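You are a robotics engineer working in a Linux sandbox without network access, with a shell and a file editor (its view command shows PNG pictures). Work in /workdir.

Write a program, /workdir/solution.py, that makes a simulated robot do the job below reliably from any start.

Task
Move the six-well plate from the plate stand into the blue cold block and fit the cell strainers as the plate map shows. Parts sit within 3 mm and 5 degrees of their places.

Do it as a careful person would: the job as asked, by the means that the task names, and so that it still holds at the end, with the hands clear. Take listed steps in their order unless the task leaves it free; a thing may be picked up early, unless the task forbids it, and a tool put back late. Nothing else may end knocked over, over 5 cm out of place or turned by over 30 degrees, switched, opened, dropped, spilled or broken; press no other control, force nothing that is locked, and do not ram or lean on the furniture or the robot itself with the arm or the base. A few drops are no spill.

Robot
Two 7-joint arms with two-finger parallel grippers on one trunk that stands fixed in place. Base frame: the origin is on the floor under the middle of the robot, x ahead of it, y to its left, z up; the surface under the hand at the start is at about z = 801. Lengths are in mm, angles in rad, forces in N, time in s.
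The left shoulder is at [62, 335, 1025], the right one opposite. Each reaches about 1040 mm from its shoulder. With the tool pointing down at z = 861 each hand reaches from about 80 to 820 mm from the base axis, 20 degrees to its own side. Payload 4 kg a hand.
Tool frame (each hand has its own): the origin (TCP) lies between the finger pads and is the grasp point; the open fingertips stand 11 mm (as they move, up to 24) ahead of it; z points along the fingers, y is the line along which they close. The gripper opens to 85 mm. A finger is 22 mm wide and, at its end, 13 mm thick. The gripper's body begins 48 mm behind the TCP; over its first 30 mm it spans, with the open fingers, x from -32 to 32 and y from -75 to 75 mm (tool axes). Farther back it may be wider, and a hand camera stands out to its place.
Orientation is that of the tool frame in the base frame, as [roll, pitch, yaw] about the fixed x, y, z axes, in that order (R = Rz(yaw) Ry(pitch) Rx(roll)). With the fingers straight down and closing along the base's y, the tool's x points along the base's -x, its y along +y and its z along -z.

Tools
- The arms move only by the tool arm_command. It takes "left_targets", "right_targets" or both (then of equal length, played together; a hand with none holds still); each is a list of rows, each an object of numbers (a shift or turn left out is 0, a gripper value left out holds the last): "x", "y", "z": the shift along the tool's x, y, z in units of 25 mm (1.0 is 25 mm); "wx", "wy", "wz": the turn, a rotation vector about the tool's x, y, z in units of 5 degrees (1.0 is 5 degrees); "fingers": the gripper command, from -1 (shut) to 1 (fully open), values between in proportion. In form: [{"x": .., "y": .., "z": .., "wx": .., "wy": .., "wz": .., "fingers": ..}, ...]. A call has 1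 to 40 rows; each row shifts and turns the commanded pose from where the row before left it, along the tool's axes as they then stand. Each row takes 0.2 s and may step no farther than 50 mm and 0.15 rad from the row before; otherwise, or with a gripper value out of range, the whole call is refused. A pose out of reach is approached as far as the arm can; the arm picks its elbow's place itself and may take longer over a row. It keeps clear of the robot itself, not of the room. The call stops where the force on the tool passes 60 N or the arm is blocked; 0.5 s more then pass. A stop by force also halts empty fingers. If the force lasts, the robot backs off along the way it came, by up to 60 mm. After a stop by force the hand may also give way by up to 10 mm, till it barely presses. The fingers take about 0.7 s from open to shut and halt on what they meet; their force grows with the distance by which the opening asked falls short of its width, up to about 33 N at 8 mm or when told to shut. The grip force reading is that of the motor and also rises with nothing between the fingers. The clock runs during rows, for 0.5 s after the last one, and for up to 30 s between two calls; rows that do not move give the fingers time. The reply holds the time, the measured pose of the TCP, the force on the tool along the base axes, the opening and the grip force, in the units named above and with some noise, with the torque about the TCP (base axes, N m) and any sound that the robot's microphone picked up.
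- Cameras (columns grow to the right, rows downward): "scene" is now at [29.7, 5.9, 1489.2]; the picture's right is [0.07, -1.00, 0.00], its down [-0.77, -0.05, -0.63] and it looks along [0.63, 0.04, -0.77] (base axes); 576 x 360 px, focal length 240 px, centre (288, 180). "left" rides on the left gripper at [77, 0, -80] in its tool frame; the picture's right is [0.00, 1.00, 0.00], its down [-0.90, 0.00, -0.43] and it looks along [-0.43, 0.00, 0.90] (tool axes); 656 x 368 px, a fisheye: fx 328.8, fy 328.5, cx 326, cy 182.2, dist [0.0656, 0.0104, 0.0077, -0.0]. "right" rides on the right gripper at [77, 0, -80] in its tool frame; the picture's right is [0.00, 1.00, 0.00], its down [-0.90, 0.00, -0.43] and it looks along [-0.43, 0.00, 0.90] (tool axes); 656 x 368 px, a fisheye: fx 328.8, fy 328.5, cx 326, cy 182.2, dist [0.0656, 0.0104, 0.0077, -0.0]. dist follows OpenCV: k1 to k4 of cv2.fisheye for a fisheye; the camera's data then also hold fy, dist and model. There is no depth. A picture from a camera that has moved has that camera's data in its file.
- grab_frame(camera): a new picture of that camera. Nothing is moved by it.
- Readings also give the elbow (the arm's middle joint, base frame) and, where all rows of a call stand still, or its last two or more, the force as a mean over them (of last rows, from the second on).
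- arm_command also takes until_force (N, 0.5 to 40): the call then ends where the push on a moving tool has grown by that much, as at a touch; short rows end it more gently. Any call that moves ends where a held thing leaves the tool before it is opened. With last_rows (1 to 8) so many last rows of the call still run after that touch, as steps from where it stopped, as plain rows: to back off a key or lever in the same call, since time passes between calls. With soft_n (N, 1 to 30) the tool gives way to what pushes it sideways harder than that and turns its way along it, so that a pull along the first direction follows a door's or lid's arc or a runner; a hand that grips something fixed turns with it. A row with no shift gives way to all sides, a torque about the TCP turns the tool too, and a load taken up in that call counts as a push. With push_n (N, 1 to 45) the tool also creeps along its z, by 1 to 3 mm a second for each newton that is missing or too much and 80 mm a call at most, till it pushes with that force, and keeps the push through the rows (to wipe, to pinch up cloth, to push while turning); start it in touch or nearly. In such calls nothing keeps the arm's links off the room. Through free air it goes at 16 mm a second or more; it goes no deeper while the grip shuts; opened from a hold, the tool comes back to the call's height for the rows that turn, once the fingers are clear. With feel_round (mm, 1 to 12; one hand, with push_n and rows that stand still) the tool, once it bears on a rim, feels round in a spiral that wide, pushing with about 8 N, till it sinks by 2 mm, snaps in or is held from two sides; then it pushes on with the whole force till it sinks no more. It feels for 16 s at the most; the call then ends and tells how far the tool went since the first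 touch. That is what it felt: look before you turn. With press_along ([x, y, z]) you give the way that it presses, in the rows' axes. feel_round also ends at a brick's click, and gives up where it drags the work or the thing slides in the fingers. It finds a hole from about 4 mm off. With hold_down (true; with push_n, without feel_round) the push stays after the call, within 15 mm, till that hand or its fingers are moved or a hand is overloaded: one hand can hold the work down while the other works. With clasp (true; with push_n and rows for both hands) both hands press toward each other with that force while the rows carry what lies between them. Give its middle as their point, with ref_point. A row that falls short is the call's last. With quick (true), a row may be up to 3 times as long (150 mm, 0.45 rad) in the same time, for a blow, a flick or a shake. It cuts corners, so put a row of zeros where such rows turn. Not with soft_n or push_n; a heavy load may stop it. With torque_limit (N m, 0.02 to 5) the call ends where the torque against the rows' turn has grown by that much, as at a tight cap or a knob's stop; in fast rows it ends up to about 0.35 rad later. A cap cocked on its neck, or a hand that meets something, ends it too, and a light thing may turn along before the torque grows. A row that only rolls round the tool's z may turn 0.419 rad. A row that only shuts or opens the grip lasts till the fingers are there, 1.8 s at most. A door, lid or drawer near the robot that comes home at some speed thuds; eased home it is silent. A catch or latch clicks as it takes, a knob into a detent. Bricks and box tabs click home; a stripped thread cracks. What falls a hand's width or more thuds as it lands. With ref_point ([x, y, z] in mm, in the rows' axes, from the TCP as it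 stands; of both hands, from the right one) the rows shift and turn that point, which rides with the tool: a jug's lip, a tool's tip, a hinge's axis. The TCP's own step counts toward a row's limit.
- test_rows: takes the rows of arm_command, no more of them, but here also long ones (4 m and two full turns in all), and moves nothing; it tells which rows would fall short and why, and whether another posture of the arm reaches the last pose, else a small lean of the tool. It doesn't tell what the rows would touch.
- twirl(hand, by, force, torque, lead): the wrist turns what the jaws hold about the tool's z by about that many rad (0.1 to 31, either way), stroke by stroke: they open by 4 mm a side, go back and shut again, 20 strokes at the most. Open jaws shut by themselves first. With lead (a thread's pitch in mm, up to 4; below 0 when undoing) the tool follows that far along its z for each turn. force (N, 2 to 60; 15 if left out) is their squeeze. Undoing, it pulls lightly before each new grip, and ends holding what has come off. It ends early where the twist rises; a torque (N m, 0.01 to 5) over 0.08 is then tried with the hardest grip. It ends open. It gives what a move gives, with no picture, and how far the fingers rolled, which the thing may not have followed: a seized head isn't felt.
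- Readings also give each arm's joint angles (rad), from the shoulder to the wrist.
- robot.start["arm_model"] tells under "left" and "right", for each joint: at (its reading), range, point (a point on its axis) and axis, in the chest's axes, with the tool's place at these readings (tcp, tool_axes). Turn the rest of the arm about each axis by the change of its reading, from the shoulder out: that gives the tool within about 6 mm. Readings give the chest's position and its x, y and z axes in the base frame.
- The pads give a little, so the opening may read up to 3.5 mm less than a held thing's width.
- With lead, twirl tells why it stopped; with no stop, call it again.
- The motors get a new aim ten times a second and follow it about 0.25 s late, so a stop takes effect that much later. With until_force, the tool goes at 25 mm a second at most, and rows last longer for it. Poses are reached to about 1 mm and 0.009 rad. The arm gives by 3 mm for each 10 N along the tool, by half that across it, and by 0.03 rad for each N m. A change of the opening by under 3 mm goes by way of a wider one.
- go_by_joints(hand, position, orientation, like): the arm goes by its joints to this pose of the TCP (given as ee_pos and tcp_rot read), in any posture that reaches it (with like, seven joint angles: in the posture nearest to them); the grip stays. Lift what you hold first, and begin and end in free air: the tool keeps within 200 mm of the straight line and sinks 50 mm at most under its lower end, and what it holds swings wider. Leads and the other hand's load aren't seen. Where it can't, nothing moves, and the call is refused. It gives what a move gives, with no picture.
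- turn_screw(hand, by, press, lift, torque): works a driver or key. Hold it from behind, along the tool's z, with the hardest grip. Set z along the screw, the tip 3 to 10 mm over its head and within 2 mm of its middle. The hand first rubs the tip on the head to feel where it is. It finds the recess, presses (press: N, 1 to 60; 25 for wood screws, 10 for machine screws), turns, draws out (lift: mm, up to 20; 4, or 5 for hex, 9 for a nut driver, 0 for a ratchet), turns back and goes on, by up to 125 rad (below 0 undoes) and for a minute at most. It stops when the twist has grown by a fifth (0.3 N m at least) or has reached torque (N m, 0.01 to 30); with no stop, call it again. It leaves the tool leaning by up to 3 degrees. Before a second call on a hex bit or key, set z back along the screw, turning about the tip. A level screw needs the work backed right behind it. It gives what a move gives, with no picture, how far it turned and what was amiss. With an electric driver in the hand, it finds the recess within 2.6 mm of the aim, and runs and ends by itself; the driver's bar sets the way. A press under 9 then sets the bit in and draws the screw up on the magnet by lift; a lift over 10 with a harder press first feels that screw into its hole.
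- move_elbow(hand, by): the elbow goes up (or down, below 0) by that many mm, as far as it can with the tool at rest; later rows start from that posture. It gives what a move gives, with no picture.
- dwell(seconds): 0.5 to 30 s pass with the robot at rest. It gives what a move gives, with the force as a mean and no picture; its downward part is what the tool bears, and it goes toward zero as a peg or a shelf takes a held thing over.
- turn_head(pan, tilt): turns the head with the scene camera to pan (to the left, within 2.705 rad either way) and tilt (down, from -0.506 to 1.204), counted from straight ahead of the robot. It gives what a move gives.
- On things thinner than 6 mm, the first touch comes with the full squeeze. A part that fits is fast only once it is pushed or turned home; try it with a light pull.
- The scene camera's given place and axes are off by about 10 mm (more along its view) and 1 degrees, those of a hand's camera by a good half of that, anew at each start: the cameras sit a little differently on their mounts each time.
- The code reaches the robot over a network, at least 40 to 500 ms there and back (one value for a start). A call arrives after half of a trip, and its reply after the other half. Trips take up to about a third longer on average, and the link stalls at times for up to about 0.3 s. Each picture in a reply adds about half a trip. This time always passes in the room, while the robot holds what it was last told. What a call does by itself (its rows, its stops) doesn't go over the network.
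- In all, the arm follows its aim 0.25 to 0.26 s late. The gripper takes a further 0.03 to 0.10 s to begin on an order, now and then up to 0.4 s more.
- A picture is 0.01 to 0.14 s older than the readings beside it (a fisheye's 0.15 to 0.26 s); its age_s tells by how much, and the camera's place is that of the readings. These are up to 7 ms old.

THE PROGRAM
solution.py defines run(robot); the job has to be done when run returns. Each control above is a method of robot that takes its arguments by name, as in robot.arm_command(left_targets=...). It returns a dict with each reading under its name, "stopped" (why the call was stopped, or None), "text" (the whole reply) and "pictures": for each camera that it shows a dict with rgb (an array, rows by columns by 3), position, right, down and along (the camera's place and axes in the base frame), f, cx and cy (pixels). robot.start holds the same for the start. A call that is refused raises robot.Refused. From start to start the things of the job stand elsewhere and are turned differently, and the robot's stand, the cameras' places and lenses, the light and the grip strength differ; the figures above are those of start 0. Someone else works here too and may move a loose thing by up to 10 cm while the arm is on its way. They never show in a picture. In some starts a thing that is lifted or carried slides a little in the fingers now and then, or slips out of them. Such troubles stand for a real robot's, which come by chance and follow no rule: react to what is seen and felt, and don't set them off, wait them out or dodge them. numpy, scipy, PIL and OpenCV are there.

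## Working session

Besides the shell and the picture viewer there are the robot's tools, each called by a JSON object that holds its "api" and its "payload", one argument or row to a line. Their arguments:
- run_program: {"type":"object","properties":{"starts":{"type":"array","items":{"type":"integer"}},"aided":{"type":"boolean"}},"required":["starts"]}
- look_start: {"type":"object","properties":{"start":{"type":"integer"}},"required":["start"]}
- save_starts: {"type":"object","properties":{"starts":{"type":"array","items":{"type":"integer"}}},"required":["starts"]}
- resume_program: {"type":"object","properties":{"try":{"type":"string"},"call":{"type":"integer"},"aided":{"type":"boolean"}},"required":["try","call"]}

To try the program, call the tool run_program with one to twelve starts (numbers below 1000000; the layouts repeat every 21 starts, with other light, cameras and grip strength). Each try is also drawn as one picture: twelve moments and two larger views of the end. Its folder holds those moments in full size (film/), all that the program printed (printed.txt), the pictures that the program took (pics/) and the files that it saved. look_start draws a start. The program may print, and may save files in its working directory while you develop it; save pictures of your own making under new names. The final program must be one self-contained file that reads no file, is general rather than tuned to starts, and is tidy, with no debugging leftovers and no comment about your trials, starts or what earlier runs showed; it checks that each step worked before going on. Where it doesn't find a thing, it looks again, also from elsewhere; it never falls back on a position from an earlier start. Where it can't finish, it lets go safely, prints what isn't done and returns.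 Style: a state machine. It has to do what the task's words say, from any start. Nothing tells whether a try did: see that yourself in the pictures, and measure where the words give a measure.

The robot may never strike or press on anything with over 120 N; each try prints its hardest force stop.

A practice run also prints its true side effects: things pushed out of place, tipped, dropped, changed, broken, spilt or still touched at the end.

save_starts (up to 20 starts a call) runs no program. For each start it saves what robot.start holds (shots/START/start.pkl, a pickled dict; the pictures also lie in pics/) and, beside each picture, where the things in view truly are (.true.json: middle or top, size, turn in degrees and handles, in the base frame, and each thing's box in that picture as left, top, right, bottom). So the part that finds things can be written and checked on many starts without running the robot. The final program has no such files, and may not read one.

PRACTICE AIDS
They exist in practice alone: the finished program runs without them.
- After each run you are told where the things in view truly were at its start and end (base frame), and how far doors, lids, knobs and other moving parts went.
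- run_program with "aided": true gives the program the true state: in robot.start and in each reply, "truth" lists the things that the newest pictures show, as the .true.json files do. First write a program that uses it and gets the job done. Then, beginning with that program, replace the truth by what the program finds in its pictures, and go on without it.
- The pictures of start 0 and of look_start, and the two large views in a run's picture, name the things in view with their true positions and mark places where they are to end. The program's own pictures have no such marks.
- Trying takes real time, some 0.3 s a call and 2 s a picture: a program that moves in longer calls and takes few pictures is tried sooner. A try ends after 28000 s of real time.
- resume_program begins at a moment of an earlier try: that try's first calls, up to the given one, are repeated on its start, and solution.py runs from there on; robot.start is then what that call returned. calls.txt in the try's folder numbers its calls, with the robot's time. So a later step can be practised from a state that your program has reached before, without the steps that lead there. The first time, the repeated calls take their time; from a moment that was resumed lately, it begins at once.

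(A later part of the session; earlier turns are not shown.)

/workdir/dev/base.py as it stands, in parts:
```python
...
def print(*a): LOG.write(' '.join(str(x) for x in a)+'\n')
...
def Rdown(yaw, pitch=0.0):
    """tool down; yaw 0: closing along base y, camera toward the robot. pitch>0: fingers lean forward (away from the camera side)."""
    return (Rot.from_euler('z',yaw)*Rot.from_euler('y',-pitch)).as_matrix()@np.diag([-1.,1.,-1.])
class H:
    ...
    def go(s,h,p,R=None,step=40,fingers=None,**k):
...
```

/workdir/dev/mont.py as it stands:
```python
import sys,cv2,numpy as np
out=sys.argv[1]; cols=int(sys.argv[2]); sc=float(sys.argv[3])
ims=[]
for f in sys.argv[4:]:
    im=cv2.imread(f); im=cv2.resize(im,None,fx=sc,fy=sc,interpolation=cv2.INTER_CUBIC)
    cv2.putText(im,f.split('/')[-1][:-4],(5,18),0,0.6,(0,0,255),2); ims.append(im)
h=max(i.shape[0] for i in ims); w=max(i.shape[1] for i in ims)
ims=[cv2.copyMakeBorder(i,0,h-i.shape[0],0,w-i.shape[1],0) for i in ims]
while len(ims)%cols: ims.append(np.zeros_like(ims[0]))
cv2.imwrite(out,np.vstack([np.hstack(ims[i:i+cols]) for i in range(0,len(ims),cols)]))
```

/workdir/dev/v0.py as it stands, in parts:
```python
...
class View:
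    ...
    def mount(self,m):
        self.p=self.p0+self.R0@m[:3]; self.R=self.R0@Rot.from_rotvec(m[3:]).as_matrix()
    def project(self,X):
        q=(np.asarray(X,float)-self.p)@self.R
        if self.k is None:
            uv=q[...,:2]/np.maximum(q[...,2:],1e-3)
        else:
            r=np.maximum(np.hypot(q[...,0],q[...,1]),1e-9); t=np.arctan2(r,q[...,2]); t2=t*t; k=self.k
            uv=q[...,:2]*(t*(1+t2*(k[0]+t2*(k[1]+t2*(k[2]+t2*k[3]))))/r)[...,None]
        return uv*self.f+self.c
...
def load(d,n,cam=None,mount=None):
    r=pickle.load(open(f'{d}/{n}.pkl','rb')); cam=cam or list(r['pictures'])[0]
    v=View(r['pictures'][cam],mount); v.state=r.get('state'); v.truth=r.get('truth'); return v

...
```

```bash
cd /workdir; cat runs/006_start14/log.txt | cut -c1-420; for s in 12 4; do grep -E "^(g[3-9]|lean|.*gj|left grip)" runs/006_start$s/log.txt | cut -c1-230; done; python3 dev/mont.py pics/m.png 3 0.9 runs/006_start14/g{2,4,6,7,9,11}.png runs/006_start4/g{3,7,11}.png
```

```text
right gj [-0.122, 0.01, 0.213, 1.693, -0.01, 1.239, 0.04] [419.8, -450.4, 1100.4] 7.9 None
left gj [0.03, -0.101, -0.072, 1.665, 0.028, 1.283, -0.103] [420.1, 299.5, 1149.7] 15.8 None
lean 0.5000000000000001 d 7.273680924646234 off 3.427327509619733 G [ 817.08051177  210.         1079.25926999]
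left go [ 757.1  210.  1139.3] err [0.3 0.4 1.8] rot [-0.18 -0.06  0.07] F [0.1, 0.1, 0.1] w 66.2 None t 19.0 []
g0 [0.183, 0.642, -0.07, 0.771, 0.157, 1.243, -0.246] [306.6, 287.1, 1360.3] [0.2, -0.9, -0.8] [-0.01, 0.0, -0.02] 66.2 [([843.0, 210.0, 1059.0], -90.0, 0, [1048.0, 1069.0])]
{'stopped': None, 'text': 'left hand would fall short: row 3, 4, 5, 6, 7 (row 3: joint 4 at its end (1 is at the shoulder); short by 35.0 mm and 0.0 rad; no clear posture reaches the last pose from here)', 'left hand would fall short': 'row 3, 4, 5, 6, 7 (row 3: joint 4 at its end (1 is at the shoulder); short by 35.0 mm and 0.0 rad; no clear posture reaches the last pose from here)', 'pictures': {}}
left go [ 817.1  210.  1101.3] err [-0.4  1.1  0.6] rot [-0.18  0.06  0.07] F [0.5, 1.1, 0.3] w 66.2 None t 21.2 []
left go [ 817.1  210.  1101.3] err [ 0.3  0.1 -0.8] rot [-0.18  0.06  0.07] F [0.8, 0.6, 0.2] w 66.2 None t 21.9 []
left go [ 817.1  210.  1101.3] err [ 0.4  0.  -0.8] rot [ 0.28 -0.06  0.15] F [-0.7, -0.7, -0.1] w 66.2 None t 23.5 []
g1 [0.182, 0.841, -0.058, 0.517, 0.154, 1.295, -0.215] [368.4, 277.9, 1304.1] [-0.4, 1.0, 0.5] [0.04, 0.02, 0.02] 66.2 [([843.0, 210.0, 1059.0], -90.0, 0, [1048.0, 1069.0])]
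left go [ 817.1  210.  1079.3] err [-0.4 -0.6 -0.6] rot [-0.18  0.06 -0.27] F [-0.1, 0.5, 0.3] w 66.2 None t 26.1 []
left go [ 817.1  210.  1079.3] err [-0.7 -0.6  0.5] rot [ 0.08 -0.06  0.04] F [-0.4, -0.3, 0.1] w 66.2 None t 26.8 []
g2 [0.176, 0.824, -0.059, 0.621, 0.154, 1.208, -0.225] [362.3, 281.5, 1311.3] [-0.1, 0.0, 0.6] [0.04, 0.03, -0.01] 66.2 [([843.0, 210.0, 1059.0], -90.0, 0, [1048.0, 1069.0])]
left grip -1 w 52.1 ff 32.2 F [0.4, 0.3, 2.2] [816.9, 209.5, 1080.3] None
g3 [0.178, 0.82, -0.058, 0.628, 0.154, 1.201, -0.227] [365.3, 280.9, 1309.4] [0.8, -0.4, 2.6] [0.04, -0.04, -0.01] 52.1 [([843.0, 210.0, 1059.0], -90.0, 0, [1048.0, 1069.0])]
left go [ 817.1  210.  1099.3] err [-0.4  0.7 -0.9] rot [0.18 0.34 0.1 ] F [-1.2, 0.5, -0.6] w 52.1 None t 32.0 []
g4 [0.178, 0.845, -0.058, 0.515, 0.148, 1.299, -0.211] [371.9, 280.0, 1303.9] [0.1, 0.6, 0.1] [0.01, 0.02, 0.01] 52.1 [([843.0, 211.0, 1077.0], -90.0, 1, [1066.0, 1087.0])]
left go [ 687.1  210.  1099.3] err [ 0.4  0.4 -0.2] rot [-0.38  0.17  0.08] F [-0.1, -0.1, -1.4] w 52.1 None t 35.1 []
g5 [0.201, 0.449, -0.061, 1.23, 0.168, 0.983, -0.311] [239.0, 298.2, 1403.1] [-0.4, 0.0, -0.7] [0.01, 0.02, -0.01] 52.1 [([714.0, 211.0, 1077.0], -90.0, 1, [1066.0, 1088.0])]
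left go [334.1  10.  956. ] err [-0.7  0.9 -1.7] rot [ 0.18 -0.06 -0.3 ] F [0.4, 0.3, -0.3] w 52.1 None t 40.6 []
g6 [1.086, 0.258, -0.133, 2.032, 0.728, 0.805, -1.707] [114.0, 235.4, 1432.2] [-0.6, -0.5, -1.0] [0.0, 0.06, -0.01] 52.1 [([359.0, 11.0, 932.0], -90.0, 0, [922.0, 943.0])]
left go [334.1  10.  866. ] err [ 0.9 -0.7  1.1] rot [ 0.18 -0.06  0.21] F [0.8, 0.1, -0.1] w 52.1 None t 44.0 []
left go [334.1  10.  866. ] err [0.1 0.5 0.2] rot [-0.28  0.06  0.25] F [0.8, 0.3, -1.1] w 52.1 None t 44.7 []
g7 [1.171, 0.44, -0.026, 2.152, 0.981, 0.579, -2.047] [136.0, 167.0, 1403.1] [0.4, 0.4, 0.5] [-0.02, 0.02, -0.01] 52.1 [([360.0, 10.0, 844.0], -90.0, 1, [833.0, 855.0])]
left go [334.1  10.  841. ] err [-0.6 -0.6  5.9] rot [ 0.08 -0.11 -0.24] F [0.1, 0.0, 0.8] w 52.1 stopped in row 7 (left hand): the force on the tool changed by as much as was asked; the commanded pose now lies on the row's line, as far along as the tool got t 48.0 []
g8 [1.201, 0.487, 0.009, 2.169, 1.051, 0.536, -2.126] [135.5, 149.0, 1400.4] [-0.3, -0.2, -0.1] [-0.05, -0.01, -0.06] 52.1 [([359.0, 10.0, 825.0], -90.0, 0, [815.0, 836.0])]
left grip 0.5529411764705883 w 66.9 ff 0.0 F [-1.2, -0.7, -0.5] [333.7, 10.2, 847.3] None
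g9 [1.201, 0.487, 0.009, 2.169, 1.051, 0.536, -2.128] [135.5, 149.0, 1400.4] [-0.5, 0.2, -0.4] [0.03, 0.01, -0.04] 66.9 [([360.0, 10.0, 825.0], -90.0, 0, [815.0, 835.0])]
left go [334.1  10.  886. ] err [-1.1  1.  -0.6] rot [ 0.08 -0.06 -0.24] F [0.1, -0.8, 0.5] w 66.9 None t 52.7 []
g10 [1.152, 0.394, -0.058, 2.131, 0.915, 0.632, -1.957] [130.1, 184.0, 1412.6] [-0.4, -0.8, 0.6] [0.0, 0.03, 0.01] 66.9 [([360.0, 10.0, 825.0], -90.0, 0, [815.0, 835.0])]
left go [334.1  10.  936. ] err [ 0.3 -0.3  0.1] rot [-0.09 -0.06  0.1 ] F [-0.2, 0.6, 0.2] w 85.3 None t 55.1 []
g11 [0.63, 0.356, -0.459, 1.873, 0.428, 0.89, -1.321] [180.7, 248.2, 1420.2] [-0.4, 0.5, 0.2] [0.01, 0.01, -0.01] 85.3 [([360.0, 10.0, 825.0], -90.0, 0, [815.0, 835.0])]
right gj [0.061, 0.003, 0.393, 1.702, -0.003, 1.234, 0.03] [419.9, -450.3, 1100.2] 8.4 None
left gj [0.014, -0.101, -0.08, 1.665, 0.021, 1.283, -0.094] [420.0, 300.0, 1149.4] 16.6 None
lean 0.22000000000000003 d 7.0 off 1.0510700767091086 G [ 720.04165932  210.         1081.54196537]
left grip -1 w 52.1 ff 32.6 F [1.0, -0.5, 0.2] [720.2, 209.8, 1081.3] None
g3 [0.171, 0.787, -0.093, 0.592, 0.115, 1.553, -0.218] [353.2, 283.0, 1323.6] [0.0, -0.8, -0.7] [0.0, 0.01, 0.01] 52.1 [([744.0, 210.0, 1059.0], -90.0, 0, [1048.0, 1069.0])]
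g4 [0.175, 0.805, -0.089, 0.492, 0.113, 1.634, -0.209] [357.0, 281.0, 1317.0] [-0.7, 0.4, -0.8] [-0.03, 0.06, 0.03] 52.1 [([743.0, 211.0, 1078.0], -90.0, 0, [1068.0, 1088.0])]
g5 [0.187, 0.403, -0.11, 1.196, 0.11, 1.332, -0.305] [222.1, 305.4, 1410.7] [-0.1, 0.5, -0.5] [0.0, 0.02, -0.01] 52.1 [([613.0, 210.0, 1079.0], -90.0, 0, [1069.0, 1089.0])]
g6 [0.915, 0.213, -0.384, 1.977, 0.367, 0.937, -1.497] [114.0, 266.7, 1436.2] [0.1, 0.7, -0.4] [-0.02, -0.03, 0.0] 52.1 [([260.0, 11.0, 934.0], -90.0, 0, [924.0, 945.0])]
g7 [0.997, 0.382, -0.307, 2.115, 0.538, 0.672, -1.702] [148.1, 201.4, 1416.8] [0.8, 0.0, 0.2] [-0.02, 0.02, -0.01] 52.1 [([261.0, 10.0, 845.0], -90.0, 0, [835.0, 855.0])]
g8 [1.037, 0.421, -0.267, 2.147, 0.593, 0.606, -1.773] [153.9, 187.7, 1410.1] [-0.2, 0.1, 0.2] [-0.01, 0.05, -0.01] 52.1 [([261.0, 10.0, 826.0], -90.0, 0, [815.0, 836.0])]
left grip 0.5529411764705883 w 66.6 ff 0.1 F [-0.2, 0.1, 0.9] [237.2, 10.3, 848.4] None
g9 [1.037, 0.421, -0.267, 2.147, 0.593, 0.606, -1.773] [153.9, 187.7, 1410.1] [-0.4, -0.3, 0.1] [0.01, -0.01, -0.02] 66.6 [([260.0, 10.0, 825.0], -90.0, 0, [815.0, 835.0])]
right gj [-0.257, 0.016, 0.072, 1.689, -0.003, 1.241, 0.026] [419.8, -449.6, 1100.1] 6.9 None
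left gj [0.037, -0.106, -0.061, 1.67, 0.026, 1.276, -0.099] [420.0, 300.1, 1149.8] 15.0 None
lean 0.1 d 7.0 off 0.4062634944724399 G [ 680.02080457  341.02080457 1081.93240134]
left grip -1 w 51.4 ff 40.5 F [1.0, 0.4, 0.5] [680.6, 341.7, 1081.7] None
g3 [0.028, 0.763, 0.044, 0.611, 0.04, 1.698, -0.777] [353.3, 328.4, 1328.8] [-0.1, 0.4, 0.1] [0.01, -0.02, -0.01] 51.4 [([695.0, 356.0, 1059.0], -45.0, 0, [1048.0, 1069.0])]
g4 [0.028, 0.78, 0.045, 0.515, 0.037, 1.778, -0.775] [355.2, 326.9, 1323.3] [-0.6, 0.4, -0.5] [-0.02, -0.01, -0.01] 51.4 [([694.0, 355.0, 1078.0], -45.0, 0, [1068.0, 1088.0])]
g5 [0.22, 0.499, 0.037, 1.026, 0.072, 1.56, -0.976] [262.7, 290.5, 1392.3] [0.3, 0.5, -0.3] [-0.01, 0.01, -0.01] 51.4 [([602.0, 264.0, 1078.0], -45.0, 0, [1067.0, 1088.0])]
g6 [0.883, 0.859, -0.023, 0.815, 0.117, 1.477, -1.691] [262.4, 86.6, 1300.6] [0.0, 0.3, -0.3] [0.03, 0.0, -0.01] 51.4 [([493.0, -126.0, 937.0], -45.0, 0, [926.0, 947.0])]
g7 [0.88, 0.93, -0.016, 0.963, 0.11, 1.262, -1.714] [278.1, 72.5, 1277.3] [-0.4, -1.2, -0.3] [-0.02, -0.03, -0.01] 51.4 [([495.0, -127.0, 846.0], -45.0, 0, [835.0, 856.0])]
g8 [0.888, 0.949, -0.009, 0.991, 0.119, 1.215, -1.716] [281.7, 67.8, 1269.2] [1.3, 0.7, 0.4] [-0.05, -0.01, 0.03] 51.4 [([495.0, -127.0, 825.0], -45.0, 0, [815.0, 836.0])]
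left grip 0.5529411764705883 w 65.8 ff 0.1 F [1.1, -0.7, 0.6] [480.6, -141.8, 848.5] None
g9 [0.888, 0.949, -0.009, 0.991, 0.119, 1.216, -1.716] [281.7, 67.8, 1269.2] [0.2, 1.3, -0.2] [-0.02, -0.01, -0.04] 65.8 [([495.0, -127.0, 825.0], -45.0, 0, [815.0, 835.0])]
```

View /workdir/pics/m.png

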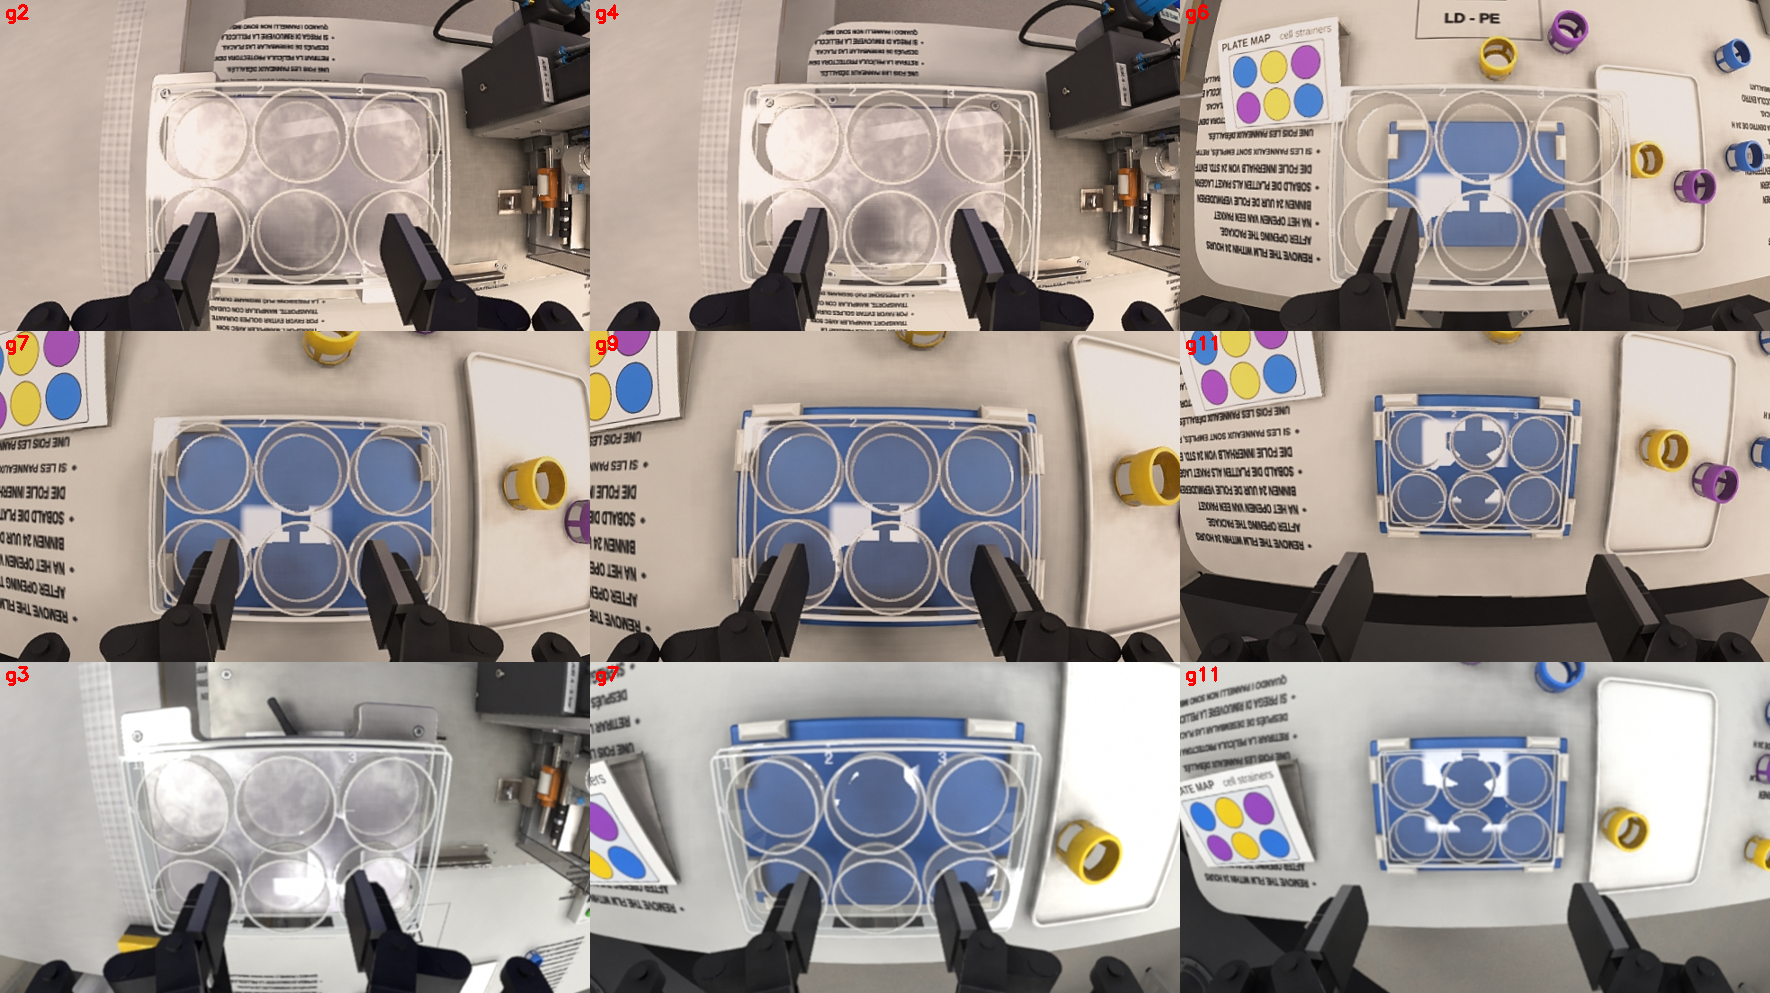

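```bash
cd /workdir; cat dev/base.py > solution.py; cat >> solution.py <<'E'
def Rz(a): return Rot.from_euler('z',a).as_matrix()
def Rt(yaw,lean): return Rdown(yaw+math.pi,-lean)
def tip(w): return 11+math.sqrt(57.15**2-(w/2-5)**2)-43.1
def run(robot):
    h=H(robot)
    T=robot.start['truth']
    pl=[t for t in T if t['name'].startswith('six')][0]
    P=np.array(pl['centre']); P[2]=1068.6; a=math.radians(pl['yaw']+90); A=Rz(a)
    B=P-A@np.array([483,200,0.]); B[2]=815
    def snap(c,n):
        h.last=robot.dwell(seconds=0.5); r=h.snap(c,n); p=np.array(h.last[('right' if c=='scene' else c)+'_ee_pos'])
        S=sorted([t for t in r['truth'] if t['name'].startswith('cell') or 'thermo' in t['name']],key=lambda t:np.linalg.norm(t['centre']-p))
        print(n,h.last.get(c+'_joint angles'),h.last.get(c+'_width'),p,[(t['name'][:4],t['centre'],t['yaw'],t['tilt'],t['foot_top_z']) for t in S[:1]]); return r['truth']
    def gj(hand,p,R,like):
        try:
            h.last=robot.go_by_joints(hand=hand,position=list(map(float,p)),orientation=list(Rot.from_matrix(R).as_euler('xyz')),like=like)
        except robot.Refused as e: print('refused',e)
    gj('right',[420,-450,1100],Rt(-0.3,0.2),[-0.3,0.3,0,1.5,0,1.2,0]); snap('right','r0')
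    gj('left',[420,300,1150],Rt(0,0.3),[0.1,0.3,0,1.5,0,1.2,0]); snap('left','l0')
    T=snap('scene','s0')
    h.go('left',B+A@[-60,60,200],Rt(a,0.3)); snap('left','l1')
    h.go('left',B+A@[-40,0,90],Rt(a,0.3)); snap('left','l2')
    h.go('left',B+A@[60,100,320],Rt(a,0.7))
    h.go('left',P+A@[-260,0,110],Rt(a,1.05)); snap('left','p0')
    h.go('left',P+A@[-150,0,95],Rt(a,0.85)); snap('left','p1')
    for lean in np.arange(0.2,0.8,0.02):
        W=P+A@[-19.5-309.5*math.sin(lean),0,0]+[0,0,309.5*math.cos(lean)+40]
        if np.linalg.norm(W-[62,335,1025])<722: break
    R=Rt(a,lean); d=max(9.0,11*math.sin(lean)+3.5)
    near=11*math.cos(lean)+(d+11*math.sin(lean))*math.tan(lean); off=(near-11*math.cos(lean))/2
    G=P+A@[-19.55+off,0,-d]-R[:,2]*tip(55)
    h.go('left',G+A@[-75,0,45],Rt(a,0.7),fingers=66/42.5-1); snap('left','p2')
    h.go('left',G+[0,0,22],R); snap('left','g1')
    h.go('left',G,R,step=8,until_force=6)
    h.grip('left',-1)
    h.go('left',G+[0,0,20],R,step=8); snap('left','g4')
    h.go('left',G+A@[-130,0,20],R,step=25); snap('left','g5')
    D=B-P+[0,0,20.3]
    h.go('left',G+D+[0,0,90],R,step=25); snap('left','g6')
    h.go('left',G+D+[0,0,20],R,step=25); snap('left','g7')
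    h.go('left',G+D+[0,0,-5],R,step=4,until_force=5)
    h.grip('left',66/42.5-1)
    h.go('left',G+D+[0,0,40],R,step=10)
    h.go('left',B+A@[-20,0,90],Rt(a,0.1),fingers=1); snap('left','g11')
    h.go('left',[380,200,1130],Rt(0,0.2)); h.go('left',[300,450,1150],Rt(0.3,0.2))
    T=snap('scene','s1')
    h.go('right',B+A@[0,-170,230],Rt(a,0.3)); snap('right','r1')
    S=[np.array(t['centre']) for t in T if t['name'].startswith('cell')]
    for k,(c,(i,j,psi)) in enumerate(zip(S,[(-1,1,0),(-1,-1,0),(-1,0,-90),(1,0,0),(1,1,45),(1,-1,-45)])):
        yaw=math.atan2(c[1]+335,c[0]-62)
        for lean in np.arange(0.0,0.6,0.02):
            if math.hypot(math.hypot(c[0]-62,c[1]+335)-309.5*math.sin(lean),c[2]+80+309.5*math.cos(lean)-1025)<725: break
        R=Rt(yaw,lean)
        h.go('right',c+[0,0,100],R,fingers=48/42.5-1); T=snap('right',f'k{k}a')
        c2=min([np.array(t['centre']) for t in T if t['name'].startswith('cell')],key=lambda q:np.linalg.norm(q-c))
        if np.linalg.norm(c2-c)>2: print('MOVED',c,c2)
        top=c2+[0,0,14.7]
        def grip(top,R): return top+[0,0,-9+11*math.sin(lean)]+4*R[:,0]*[1,1,0]-R[:,2]*tip(30)
        G=grip(top,R)
        h.go('right',G+[0,0,20],R); snap('right',f'k{k}b')
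        h.go('right',G,R,step=8,until_force=5)
        h.grip('right',-1)
        h.go('right',np.r_[G[:2],G[2]-top[2]+885],R,step=15); snap('right',f'k{k}c')
        R=Rt(a+math.radians(psi),lean); W=B+A@[19.55*i,39.1*j,32]; G=grip(W,R)
        h.go('right',G+[0,0,38],R,step=25)
        h.go('right',G+[0,0,24],R,step=25); snap('right',f'k{k}d')
        h.go('right',G+[0,0,-4],R,step=4,until_force=3)
        h.grip('right',37/42.5-1)
        h.go('right',G+[0,0,50],R,step=10); snap('right',f'k{k}e')
    h.go('right',B+A@[-35,0,95],Rt(a,0.25),fingers=1); snap('right','f0')
    h.go('right',B+A@[-35,0,200],Rt(a,0.25),fingers=1); snap('right','f1')
E
cp solution.py dev/aided1.py
```

```text
(no output)
```

{"api": "run_program", "payload": {
  "starts": [1,6,10,19],
  "aided": true
}}

```text
start 1: the program ran to its end; ended at 201 s after 180 calls; force stops 0; side effects: none; picture: runs/007_start1/film.png
truly, at the start (base frame, mm): six-well plate with thermometer strip middle [695.0, 356.0, 1059.0], turned -45.0 degrees; cell strainer middle [798.0, -286.0, 814.0], turned -39.0 degrees; cell strainer middle [637.0, -264.0, 818.0], turned 48.0 degrees; cell strainer middle [636.0, -94.0, 814.0], turned 99.0 degrees; cell strainer middle [661.0, -179.0, 818.0], turned -160.0 degrees; cell strainer middle [516.0, -19.0, 814.0], turned 51.0 degrees; cell strainer middle [733.0, -314.0, 814.0], turned 50.0 degrees; emergency stop button middle [349.0, 322.0, 897.0], slid to 0.0 (shut 0.0, open 6.0); plate map middle [419.0, 64.0, 816.0], turned -15.0 degrees
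truly, at the end (base frame, mm): six-well plate with thermometer strip middle [495.0, -127.0, 825.0], turned -45.0 degrees; cell strainer middle [453.0, -114.0, 833.0], turned 2.0 degrees; cell strainer middle [508.0, -169.0, 833.0], turned 86.0 degrees; cell strainer middle [482.0, -141.0, 833.0], turned 31.0 degrees; cell strainer middle [509.0, -113.0, 833.0], turned -114.0 degrees; cell strainer middle [482.0, -86.0, 833.0], turned 106.0 degrees; cell strainer middle [537.0, -141.0, 833.0], turned 48.0 degrees; cold block middle [495.0, -127.0, 811.0], turned -45.0 degrees; strainer tray middle [629.0, -234.0, 804.0], turned -45.0 degrees; emergency stop button middle [349.0, 322.0, 897.0], slid to 0.0 (shut 0.0, open 6.0); plate map middle [419.0, 64.0, 816.0], turned -15.0 degrees; plate stand nest middle [694.0, 355.0, 1018.0], slid to -0.0 (shut 0.0, open 25.0)
truly, parts that move: emergency stop button slides from 0 (shut) to 6 (open) mm: 0 at the start, 0 to 0 on the way, 0 at the end; plate stand nest slides from 0 (shut) to 25 (open) mm: -0 at the start, -0 to -0 on the way, -0 at the end; height clamp lever turns from 0 (shut) to 80 (open) degrees: 0 at the start, 0 to 0 on the way, 0 at the end; plate stand column slides from 0 (shut) to 10 (open) mm: 0 at the start, 0 to 0 on the way, 0 at the end; front foot clamp lever turns from 0 (shut) to 80 (open) degrees: 0 at the start, 0 to 0 on the way, -0 at the end; applicator swing arm turns from 0 (shut) to 104 (open) degrees: -0 at the start, -0 to -0 on the way, -0 at the end; print head lever turns from 0 (shut) to 85 (open) degrees: -0 at the start, -0 to -0 on the way, -0 at the end; applicator pad slides from 0 (shut) to 90 (open) mm: 0 at the start, 0 to 0 on the way, 0 at the end

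start 6: the program ran to its end; ended at 206 s after 180 calls; force stops 0; side effects: none; picture: runs/007_start6/film.png
truly, at the start (base frame, mm): six-well plate with thermometer strip middle [695.0, 427.0, 1059.0], turned -45.0 degrees; cell strainer middle [744.0, -287.0, 814.0], turned -58.0 degrees; cell strainer middle [562.0, 67.0, 814.0], turned 70.0 degrees; cell strainer middle [792.0, -165.0, 814.0], turned -133.0 degrees; cell strainer middle [631.0, -122.0, 818.0], turned 84.0 degrees; cell strainer middle [687.0, -89.0, 818.0], turned -25.0 degrees; cell strainer middle [628.0, -223.0, 818.0], turned 93.0 degrees; emergency stop button middle [349.0, 393.0, 897.0], slid to 0.0 (shut 0.0, open 6.0); plate map middle [353.0, 40.0, 816.0], turned -34.0 degrees; cold block middle [495.0, -56.0, 811.0], turned -45.0 degrees
truly, at the end (base frame, mm): six-well plate with thermometer strip middle [495.0, -56.0, 825.0], turned -45.0 degrees; cell strainer middle [453.0, -41.0, 833.0], turned -18.0 degrees; cell strainer middle [509.0, -97.0, 833.0], turned 76.0 degrees; cell strainer middle [480.0, -69.0, 833.0], turned 171.0 degrees; cell strainer middle [508.0, -43.0, 833.0], turned 108.0 degrees; cell strainer middle [481.0, -15.0, 833.0], turned 44.0 degrees; cell strainer middle [536.0, -69.0, 833.0], turned 81.0 degrees; cold block middle [495.0, -56.0, 811.0], turned -45.0 degrees; emergency stop button middle [349.0, 393.0, 897.0], slid to 0.0 (shut 0.0, open 6.0); plate map middle [353.0, 40.0, 816.0], turned -34.0 degrees; strainer tray middle [654.0, -151.0, 804.0], turned -46.0 degrees; plate stand nest middle [694.0, 426.0, 1018.0], slid to -0.0 (shut 0.0, open 25.0)
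truly, parts that move: emergency stop button slides from 0 (shut) to 6 (open) mm: 0 at the start, 0 to 0 on the way, 0 at the end; plate stand nest slides from 0 (shut) to 25 (open) mm: -0 at the start, -0 to -0 on the way, -0 at the end; plate stand column slides from 0 (shut) to 10 (open) mm: 0 at the start, 0 to 0 on the way, 0 at the end; front foot clamp lever turns from 0 (shut) to 80 (open) degrees: 0 at the start, 0 to 0 on the way, -0 at the end; height clamp lever turns from 0 (shut) to 80 (open) degrees: 0 at the start, 0 to 0 on the way, 0 at the end; print head lever turns from 0 (shut) to 85 (open) degrees: -0 at the start, -0 to -0 on the way, -0 at the end; applicator swing arm turns from 0 (shut) to 104 (open) degrees: -0 at the start, -0 to -0 on the way, -0 at the end; applicator pad slides from 0 (shut) to 90 (open) mm: 0 at the start, 0 to 0 on the way, 0 at the end

start 10: the program ran to its end; ended at 214 s after 180 calls; force stops 0; side effects: none; picture: runs/007_start10/film.png
truly, at the start (base frame, mm): six-well plate with thermometer strip middle [695.0, 427.0, 1059.0], turned -45.0 degrees; cell strainer middle [665.0, -263.0, 814.0], turned -76.0 degrees; cell strainer middle [693.0, -310.0, 814.0], turned 53.0 degrees; cell strainer middle [589.0, 22.0, 814.0], turned -102.0 degrees; cell strainer middle [608.0, -173.0, 818.0], turned -44.0 degrees; cell strainer middle [788.0, -238.0, 814.0], turned 130.0 degrees; cell strainer middle [746.0, -283.0, 814.0], turned -51.0 degrees; emergency stop button middle [350.0, 393.0, 897.0], slid to 0.0 (shut 0.0, open 6.0); plate map middle [491.0, 125.0, 816.0], turned -37.0 degrees
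truly, at the end (base frame, mm): six-well plate with thermometer strip middle [495.0, -56.0, 825.0], turned -45.0 degrees; cell strainer middle [452.0, -43.0, 833.0], turned -30.0 degrees; cell strainer middle [508.0, -97.0, 833.0], turned 95.0 degrees; cell strainer middle [481.0, -70.0, 833.0], turned 179.0 degrees; cell strainer middle [509.0, -41.0, 833.0], turned -16.0 degrees; cell strainer middle [481.0, -13.0, 833.0], turned -145.0 degrees; cell strainer middle [536.0, -69.0, 833.0], turned -55.0 degrees; cold block middle [495.0, -57.0, 811.0], turned -45.0 degrees; emergency stop button middle [350.0, 393.0, 897.0], slid to 0.0 (shut 0.0, open 6.0); strainer tray middle [629.0, -163.0, 804.0], turned -45.0 degrees; plate map middle [491.0, 125.0, 816.0], turned -37.0 degrees; plate stand nest middle [694.0, 426.0, 1018.0], slid to -0.0 (shut 0.0, open 25.0)
truly, parts that move: emergency stop button slides from 0 (shut) to 6 (open) mm: 0 at the start, 0 to 0 on the way, 0 at the end; plate stand nest slides from 0 (shut) to 25 (open) mm: -0 at the start, -0 to -0 on the way, -0 at the end; height clamp lever turns from 0 (shut) to 80 (open) degrees: 0 at the start, 0 to 0 on the way, 0 at the end; plate stand column slides from 0 (shut) to 10 (open) mm: 0 at the start, 0 to 0 on the way, 0 at the end; front foot clamp lever turns from 0 (shut) to 80 (open) degrees: 0 at the start, 0 to 0 on the way, 0 at the end; print head lever turns from 0 (shut) to 85 (open) degrees: -0 at the start, -0 to -0 on the way, -0 at the end; applicator swing arm turns from 0 (shut) to 104 (open) degrees: -0 at the start, -0 to -0 on the way, -0 at the end; applicator pad slides from 0 (shut) to 90 (open) mm: 0 at the start, 0 to 0 on the way, 0 at the end

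start 19: the program ran to its end; ended at 244 s after 180 calls; force stops 0; side effects: none; picture: runs/007_start19/film.png
truly, at the start (base frame, mm): six-well plate with thermometer strip middle [793.0, 260.0, 1059.0], turned -90.0 degrees; cell strainer middle [442.0, -120.0, 814.0], turned -143.0 degrees; cell strainer middle [418.0, -225.0, 814.0], turned -20.0 degrees; cell strainer middle [340.0, -108.0, 818.0], turned -65.0 degrees; cell strainer middle [268.0, -223.0, 814.0], turned -57.0 degrees; cell strainer middle [363.0, -253.0, 814.0], turned 13.0 degrees; cell strainer middle [265.0, -79.0, 818.0], turned 11.0 degrees; cold block middle [310.0, 60.0, 811.0], turned -90.0 degrees; strainer tray middle [310.0, -106.0, 804.0], turned -89.0 degrees; plate map middle [273.0, 267.0, 816.0], turned -86.0 degrees
truly, at the end (base frame, mm): six-well plate with thermometer strip middle [309.0, 60.0, 825.0], turned -90.0 degrees; cell strainer middle [291.0, 99.0, 833.0], turned -166.0 degrees; cell strainer middle [290.0, 21.0, 833.0], turned -37.0 degrees; cell strainer middle [290.0, 60.0, 833.0], turned 166.0 degrees; cell strainer middle [328.0, 59.0, 833.0], turned -85.0 degrees; cell strainer middle [328.0, 99.0, 833.0], turned 43.0 degrees; cell strainer middle [329.0, 20.0, 833.0], turned -87.0 degrees; cold block middle [310.0, 60.0, 811.0], turned -90.0 degrees; strainer tray middle [310.0, -106.0, 804.0], turned -89.0 degrees; plate map middle [273.0, 267.0, 816.0], turned -86.0 degrees; emergency stop button middle [525.0, 481.0, 897.0], slid to 0.0 (shut 0.0, open 6.0)
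truly, parts that move: labeller power switch turns from 0 (shut) to 60 (open) degrees: 60 at the start, 60 to 60 on the way, 60 at the end; reset button slides from 0 (shut) to 4 (open) mm: -0 at the start, -0 to -0 on the way, -0 at the end; feed button slides from 0 (shut) to 4 (open) mm: -0 at the start, -0 to -0 on the way, -0 at the end; apply button slides from 0 (shut) to 4 (open) mm: -0 at the start, -0 to -0 on the way, -0 at the end; printer cover turns from 0 (shut) to 165 (open) degrees: -0 at the start, -0 to -0 on the way, -0 at the end; ribbon supply knob turns from 0 (shut) to 360 (open) degrees: 0 at the start, 0 to 0 on the way, 0 at the end; emergency stop button slides from 0 (shut) to 6 (open) mm: 0 at the start, 0 to 0 on the way, 0 at the end; plate stand nest slides from 0 (shut) to 25 (open) mm: -0 at the start, -0 to -0 on the way, -0 at the end
```

```bash
cd /workdir; grep -h -E "MOVED|refused" runs/007_*/log.txt; grep -E "^k[0-9][cd]" runs/007_start6/log.txt | cut -c1-200 | sed 's/\[[^]]*\]//'; python3 dev/mont.py pics/m.png 3 0.95 runs/007_start6/{k0a,k0b,k0c,k2a,k2c,k4d,k5d,k5e,f0}.png runs/007_start19/{k2d,k5d,f0}.png
```

```text
k0c  31.1 [ 748.1 -287.5  899.8] [('cell', [745.0, -288.0, 871.0], -59.0, 0, [856.0, 885.0])]
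k0d  31.1 [456.2 -39.1 886.3] [('cell', [454.0, -41.0, 857.0], -18.0, 0, [842.0, 872.0])]
k1c  31.2 [564.7  69.6 900.1] [('cell', [562.0, 68.0, 872.0], 71.0, 0, [857.0, 887.0])]
k1d  31.2 [512.1 -95.5 885.2] [('cell', [510.0, -98.0, 857.0], 77.0, 1, [842.0, 871.0])]
k2c  31.1 [ 792.3 -165.9  902.2] [('cell', [792.0, -166.0, 872.0], -132.0, 0, [858.0, 887.0])]
k2d  31.1 [481.1 -70.5 887.3] [('cell', [481.0, -70.0, 857.0], 169.0, 0, [843.0, 872.0])]
k3c  31.3 [ 634.7 -121.1  898.4] [('cell', [630.0, -123.0, 868.0], 84.0, 1, [853.0, 883.0])]
k3d  31.3 [511.8 -39.9 886.5] [('cell', [509.0, -43.0, 856.0], 109.0, 1, [841.0, 871.0])]
k4c  30.4 [691.6 -87.  900.9] [('cell', [688.0, -88.0, 871.0], -25.0, 0, [857.0, 886.0])]
k4d  30.4 [481.8 -10.  886.5] [('cell', [482.0, -13.0, 857.0], 44.0, 0, [842.0, 872.0])]
k5c  30.9 [ 631.7 -222.1  900.5] [('cell', [627.0, -223.0, 872.0], 93.0, 1, [857.0, 886.0])]
k5d  30.9 [539.9 -69.9 886.7] [('cell', [535.0, -70.0, 858.0], 81.0, 0, [843.0, 873.0])]
```

View /workdir/pics/m.png

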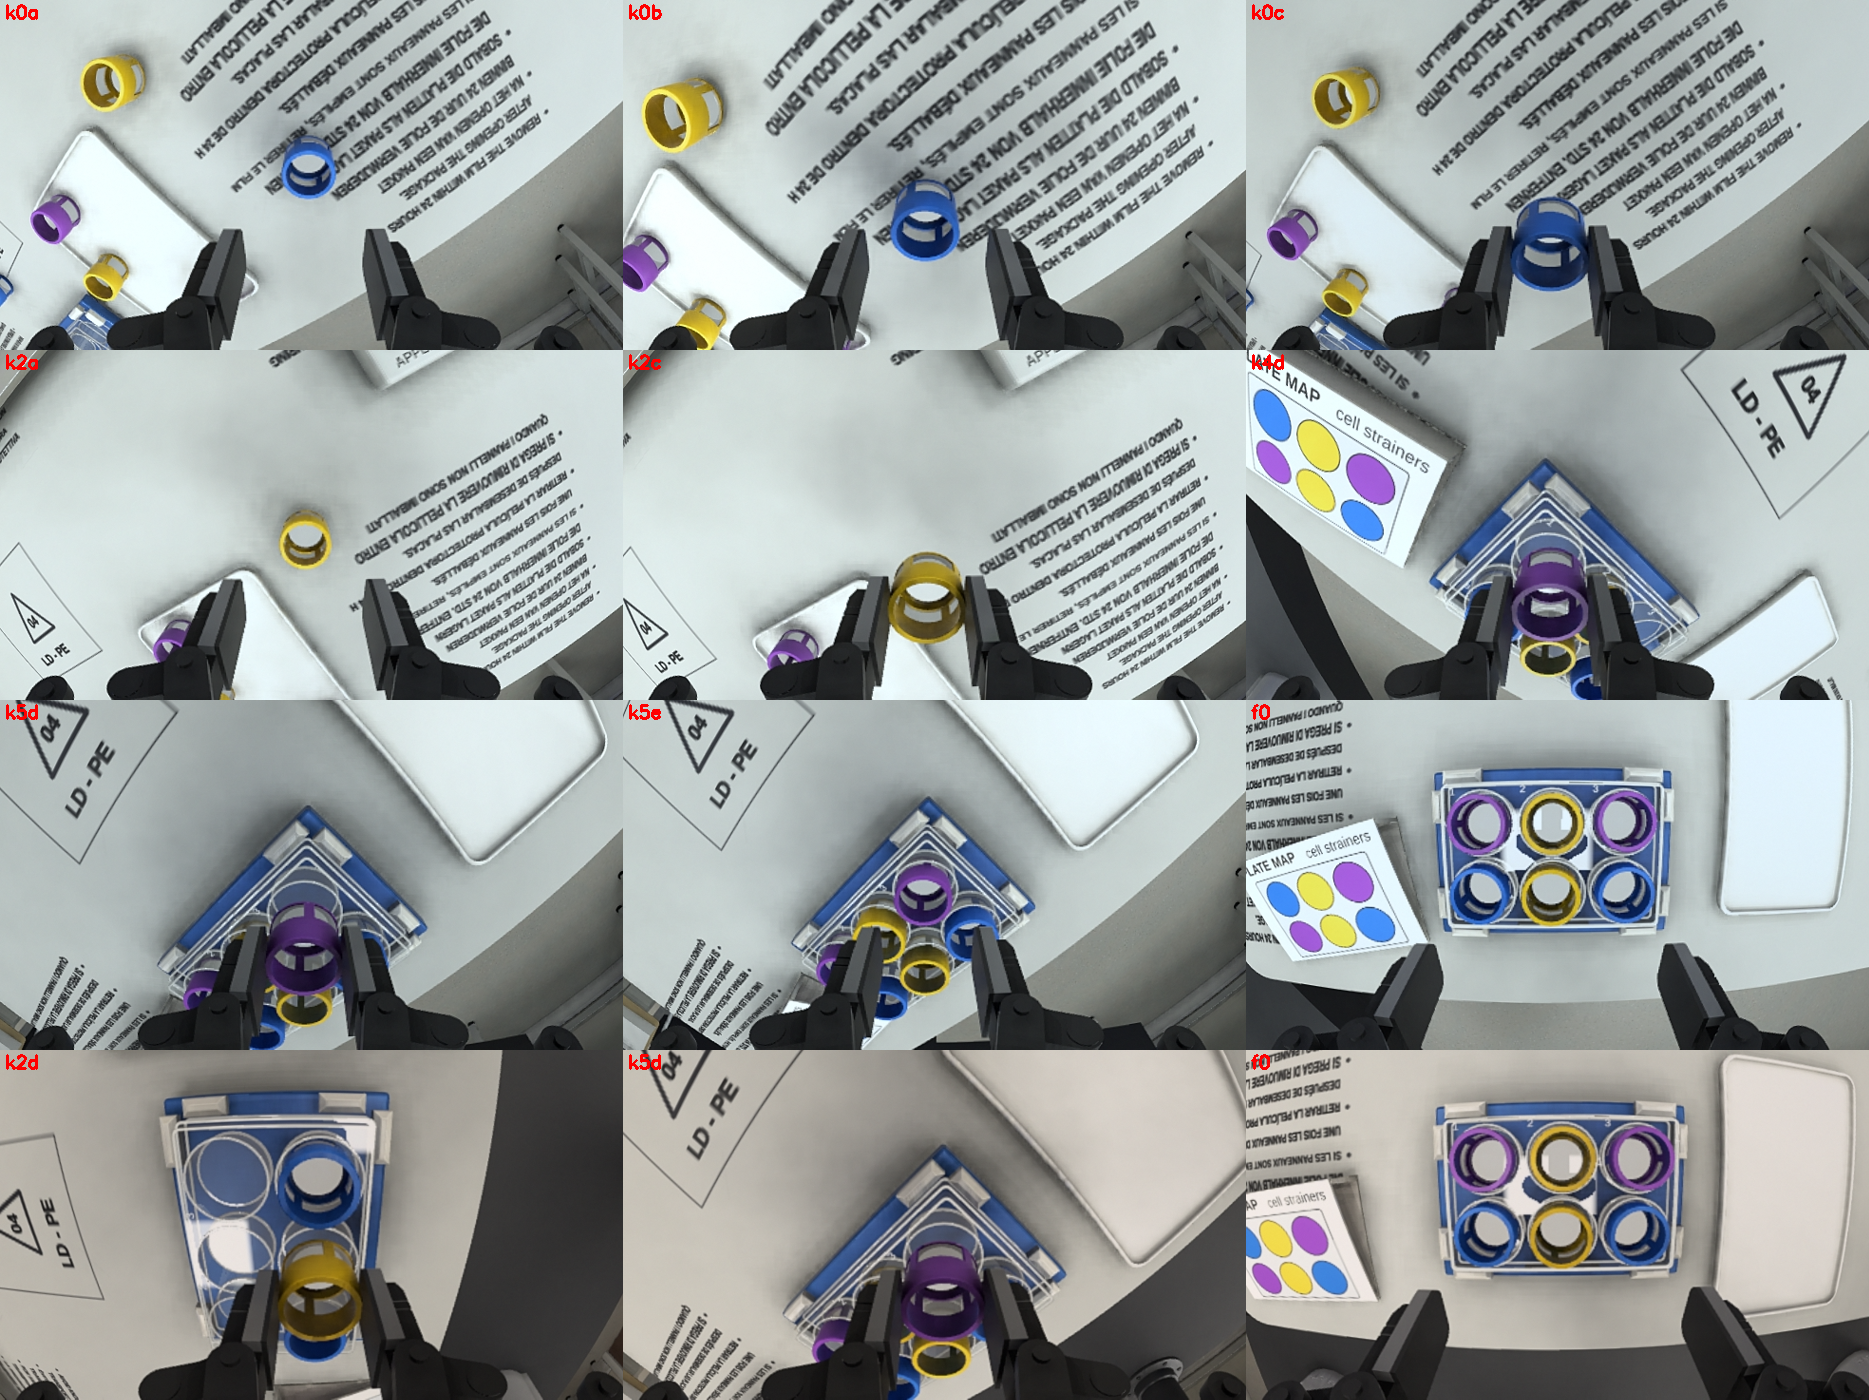

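```bash
cd /workdir/dev; cat > t6.py <<'E'
from v0 import *
np.set_printoptions(suppress=True,precision=2,linewidth=170)
M=pickle.load(open('M.pkl','rb'))
c_,s_=math.cos(math.radians(25.5)),math.sin(math.radians(25.5))
Rc=np.array([[0,-c_,-s_],[1,0,0],[0,-s_,c_]]); pc=np.array([77.,0,-80])
# name: a,b as function of params; point inside the darker side
def lines(q):
    w=42.6; xf,zt,z1,to,ti,zb,xn=q
    return [((xn,w+2,z1),(xn,w+6,z1),(0,0,1),4),((7,w,zt),(-6,w,zt),(0,0,1),8),((xf,w,3),(xf,w,-17),(-1,0,0),10),
            ((xn,w+to,6),(xn,w+to,2.5),(0,1,0),3),((xn,w+ti,4),(xn,w+ti,-24),(0,1,0),8),((xn,w+to,-6),(xn,w+to,-24),(0,-1,0),6),((xn,w+2.5,zb),(xn,w+6,zb),(0,0,1),3)]
def model(q):
    X,T,O,K=[],[],[],[]
    for k,(a,b,o,n) in enumerate(lines(q)):
        for s in(1,-1):
            f=np.array([1,s,1]); X.append(np.linspace(a,b,n)*f); T.append(np.tile((np.subtract(b,a)*f)/np.linalg.norm(np.subtract(b,a)),(n,1))); O.append(np.tile(np.array(o)*f,(n,1))); K+=[k]*n
    return np.vstack(X),np.vstack(T),np.vstack(O),np.array(K)
def toolview(v,m):
    v.p0,v.R0=pc,Rc; v.mount(m); return v
def observe(v,q,W):
    X,T,O,K=model(q)
    g=cv2.GaussianBlur(np.sqrt(v.rgb.astype(np.float32).mean(2)),(0,0),.8) if 0 else cv2.GaussianBlur(v.rgb.astype(np.float32).mean(2),(0,0),.8)
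    u=v.project(X); t=v.project(X+.3*T)-u; n=np.c_[-t[:,1],t[:,0]]; n/=np.linalg.norm(n,axis=1)[:,None]
    n*=np.sign(((v.project(X+.3*O)-u)*n).sum(1))[:,None]
    o=np.arange(-W-.5,W+.51,.25); p=u[:,None]+n[:,None]*o[:,None]
    pr=ndimage.map_coordinates(g,[p[...,1],p[...,0]],order=3,mode='nearest'); d=pr[:,4:]-pr[:,:-4]; o=o[2:-2]; k=d.argmax(1)
    ok=(k>0)&(k<len(o)-1)&(d.max(1)>2)&(u[:,1]<364)
    return ok,(u+n*o[k][:,None]),n,d.max(1)
sets={k:[load(f'/workdir/runs/005_start{k[0]}',f'{k[1]}c{i}') for i in range(6)] for k in M}
q=np.array([-11,10,8,8,1.5,-27.5,11]); m={k:M[k].copy() for k in M}; keys=list(M)
for it,W in enumerate((7,4,3,2,2)):
    obs={k:[observe(toolview(v,m[k]),q,W) for v in sets[k]] for k in keys}
    def f(x,prior=True):
        X,_,_,K=model(x[:7]); r=[]
        for i,k in enumerate(keys):
            v=toolview(sets[k][0],x[7+6*i:13+6*i]); u=v.project(X)
            r+=[((u-p)*n).sum(1)[ok&((K<4)|(it>0))] for ok,p,n,_ in obs[k]]
            if prior: r.append((x[7+6*i:13+6*i]-M[k])*np.r_[.3,.3,.3,100,100,100])
        if prior: r.append((x[:7]-q)*.05); r.append([(x[0]+x[6])*5])
        return np.concatenate(r)
    x=least_squares(f,np.r_[q,np.concatenate([m[k] for k in keys])],loss='soft_l1',f_scale=.4,x_scale=np.r_[np.ones(7),np.tile([1,1,1,.005,.005,.005],len(keys))]).x
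    q=x[:7]; m={k:x[7+6*i:13+6*i] for i,k in enumerate(keys)}
    print(q,np.median(np.abs(f(x,False))).round(3))
X,_,_,K=model(q)
for k in keys:
    d=m[k]-M[k]; v=toolview(sets[k][0],m[k]); u=v.project(X)
    r=np.array([np.where(ok,((u-p)*n).sum(1),np.nan) for ok,p,n,_ in obs[k]]); st=np.array([s for *_,s in obs[k]])
    print(k,d[:3],np.degrees(d[3:]),np.array([np.nanmedian(r[:,K==j]) for j in range(7)]),np.array([np.median(st[:,K==j]) for j in range(7)]).round())
E
python3 t6.py
```

```text
[-10.89  10.32   7.12   6.52   1.5  -27.5   10.9 ] 0.124
[-10.96  10.99   7.61   6.52   1.43 -26.48  10.96] 0.12
[-10.96  10.75   7.34   6.5    1.41 -26.73  10.97] 0.03
[-10.97  10.77   7.33   6.47   1.4  -26.74  10.98] 0.036
[-10.96  10.76   7.34   6.49   1.41 -26.74  10.97] 0.026
(0, 'l') [-0.57 -0.18  0.84] [ 0.17  0.09 -0.14] [ 0.01  0.01  0.24  0.25  0.24  0.01 -0.01] [32. 47. 33. 29. 19. 22. 16.]
(0, 'r') [ 0.63 -0.22  1.23] [ 0.08 -0.08 -0.02] [-0.01 -0.01 -0.01  0.25 -0.   -0.01  0.  ] [41. 62. 44. 43. 22. 25. 17.]
(4, 'l') [-0.79  0.79  0.18] [ 0.29  0.14 -0.13] [-0.01  0.    0.24  0.25  0.22  0.25 -0.01] [31. 47. 38. 30. 18. 21. 12.]
(14, 'l') [ 0.11  0.86 -0.42] [ 0.16 -0.09  0.08] [ 0.23 -0.   -0.01  0.01 -0.23 -0.   -0.01] [33. 59. 30. 29. 23. 29. 18.]
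(14, 'r') [-0.06  0.45 -0.29] [ 0.02 -0.11  0.37] [ 0.03  0.   -0.01  0.24 -0.02  0.    0.03] [42. 62. 40. 32. 22. 24. 18.]
(8, 'l') [-0.71  0.95 -0.26] [ 0.24  0.14 -0.04] [-0.01 -0.   -0.    0.25 -0.01  0.02 -0.03] [35. 56. 39. 32. 21. 24. 18.]
(8, 'r') [-0.28  0.78  0.48] [ 0.21  0.16 -0.17] [-0.   -0.   -0.    0.   -0.01  0.   -0.  ] [33. 47. 46. 34. 24. 30. 20.]
```

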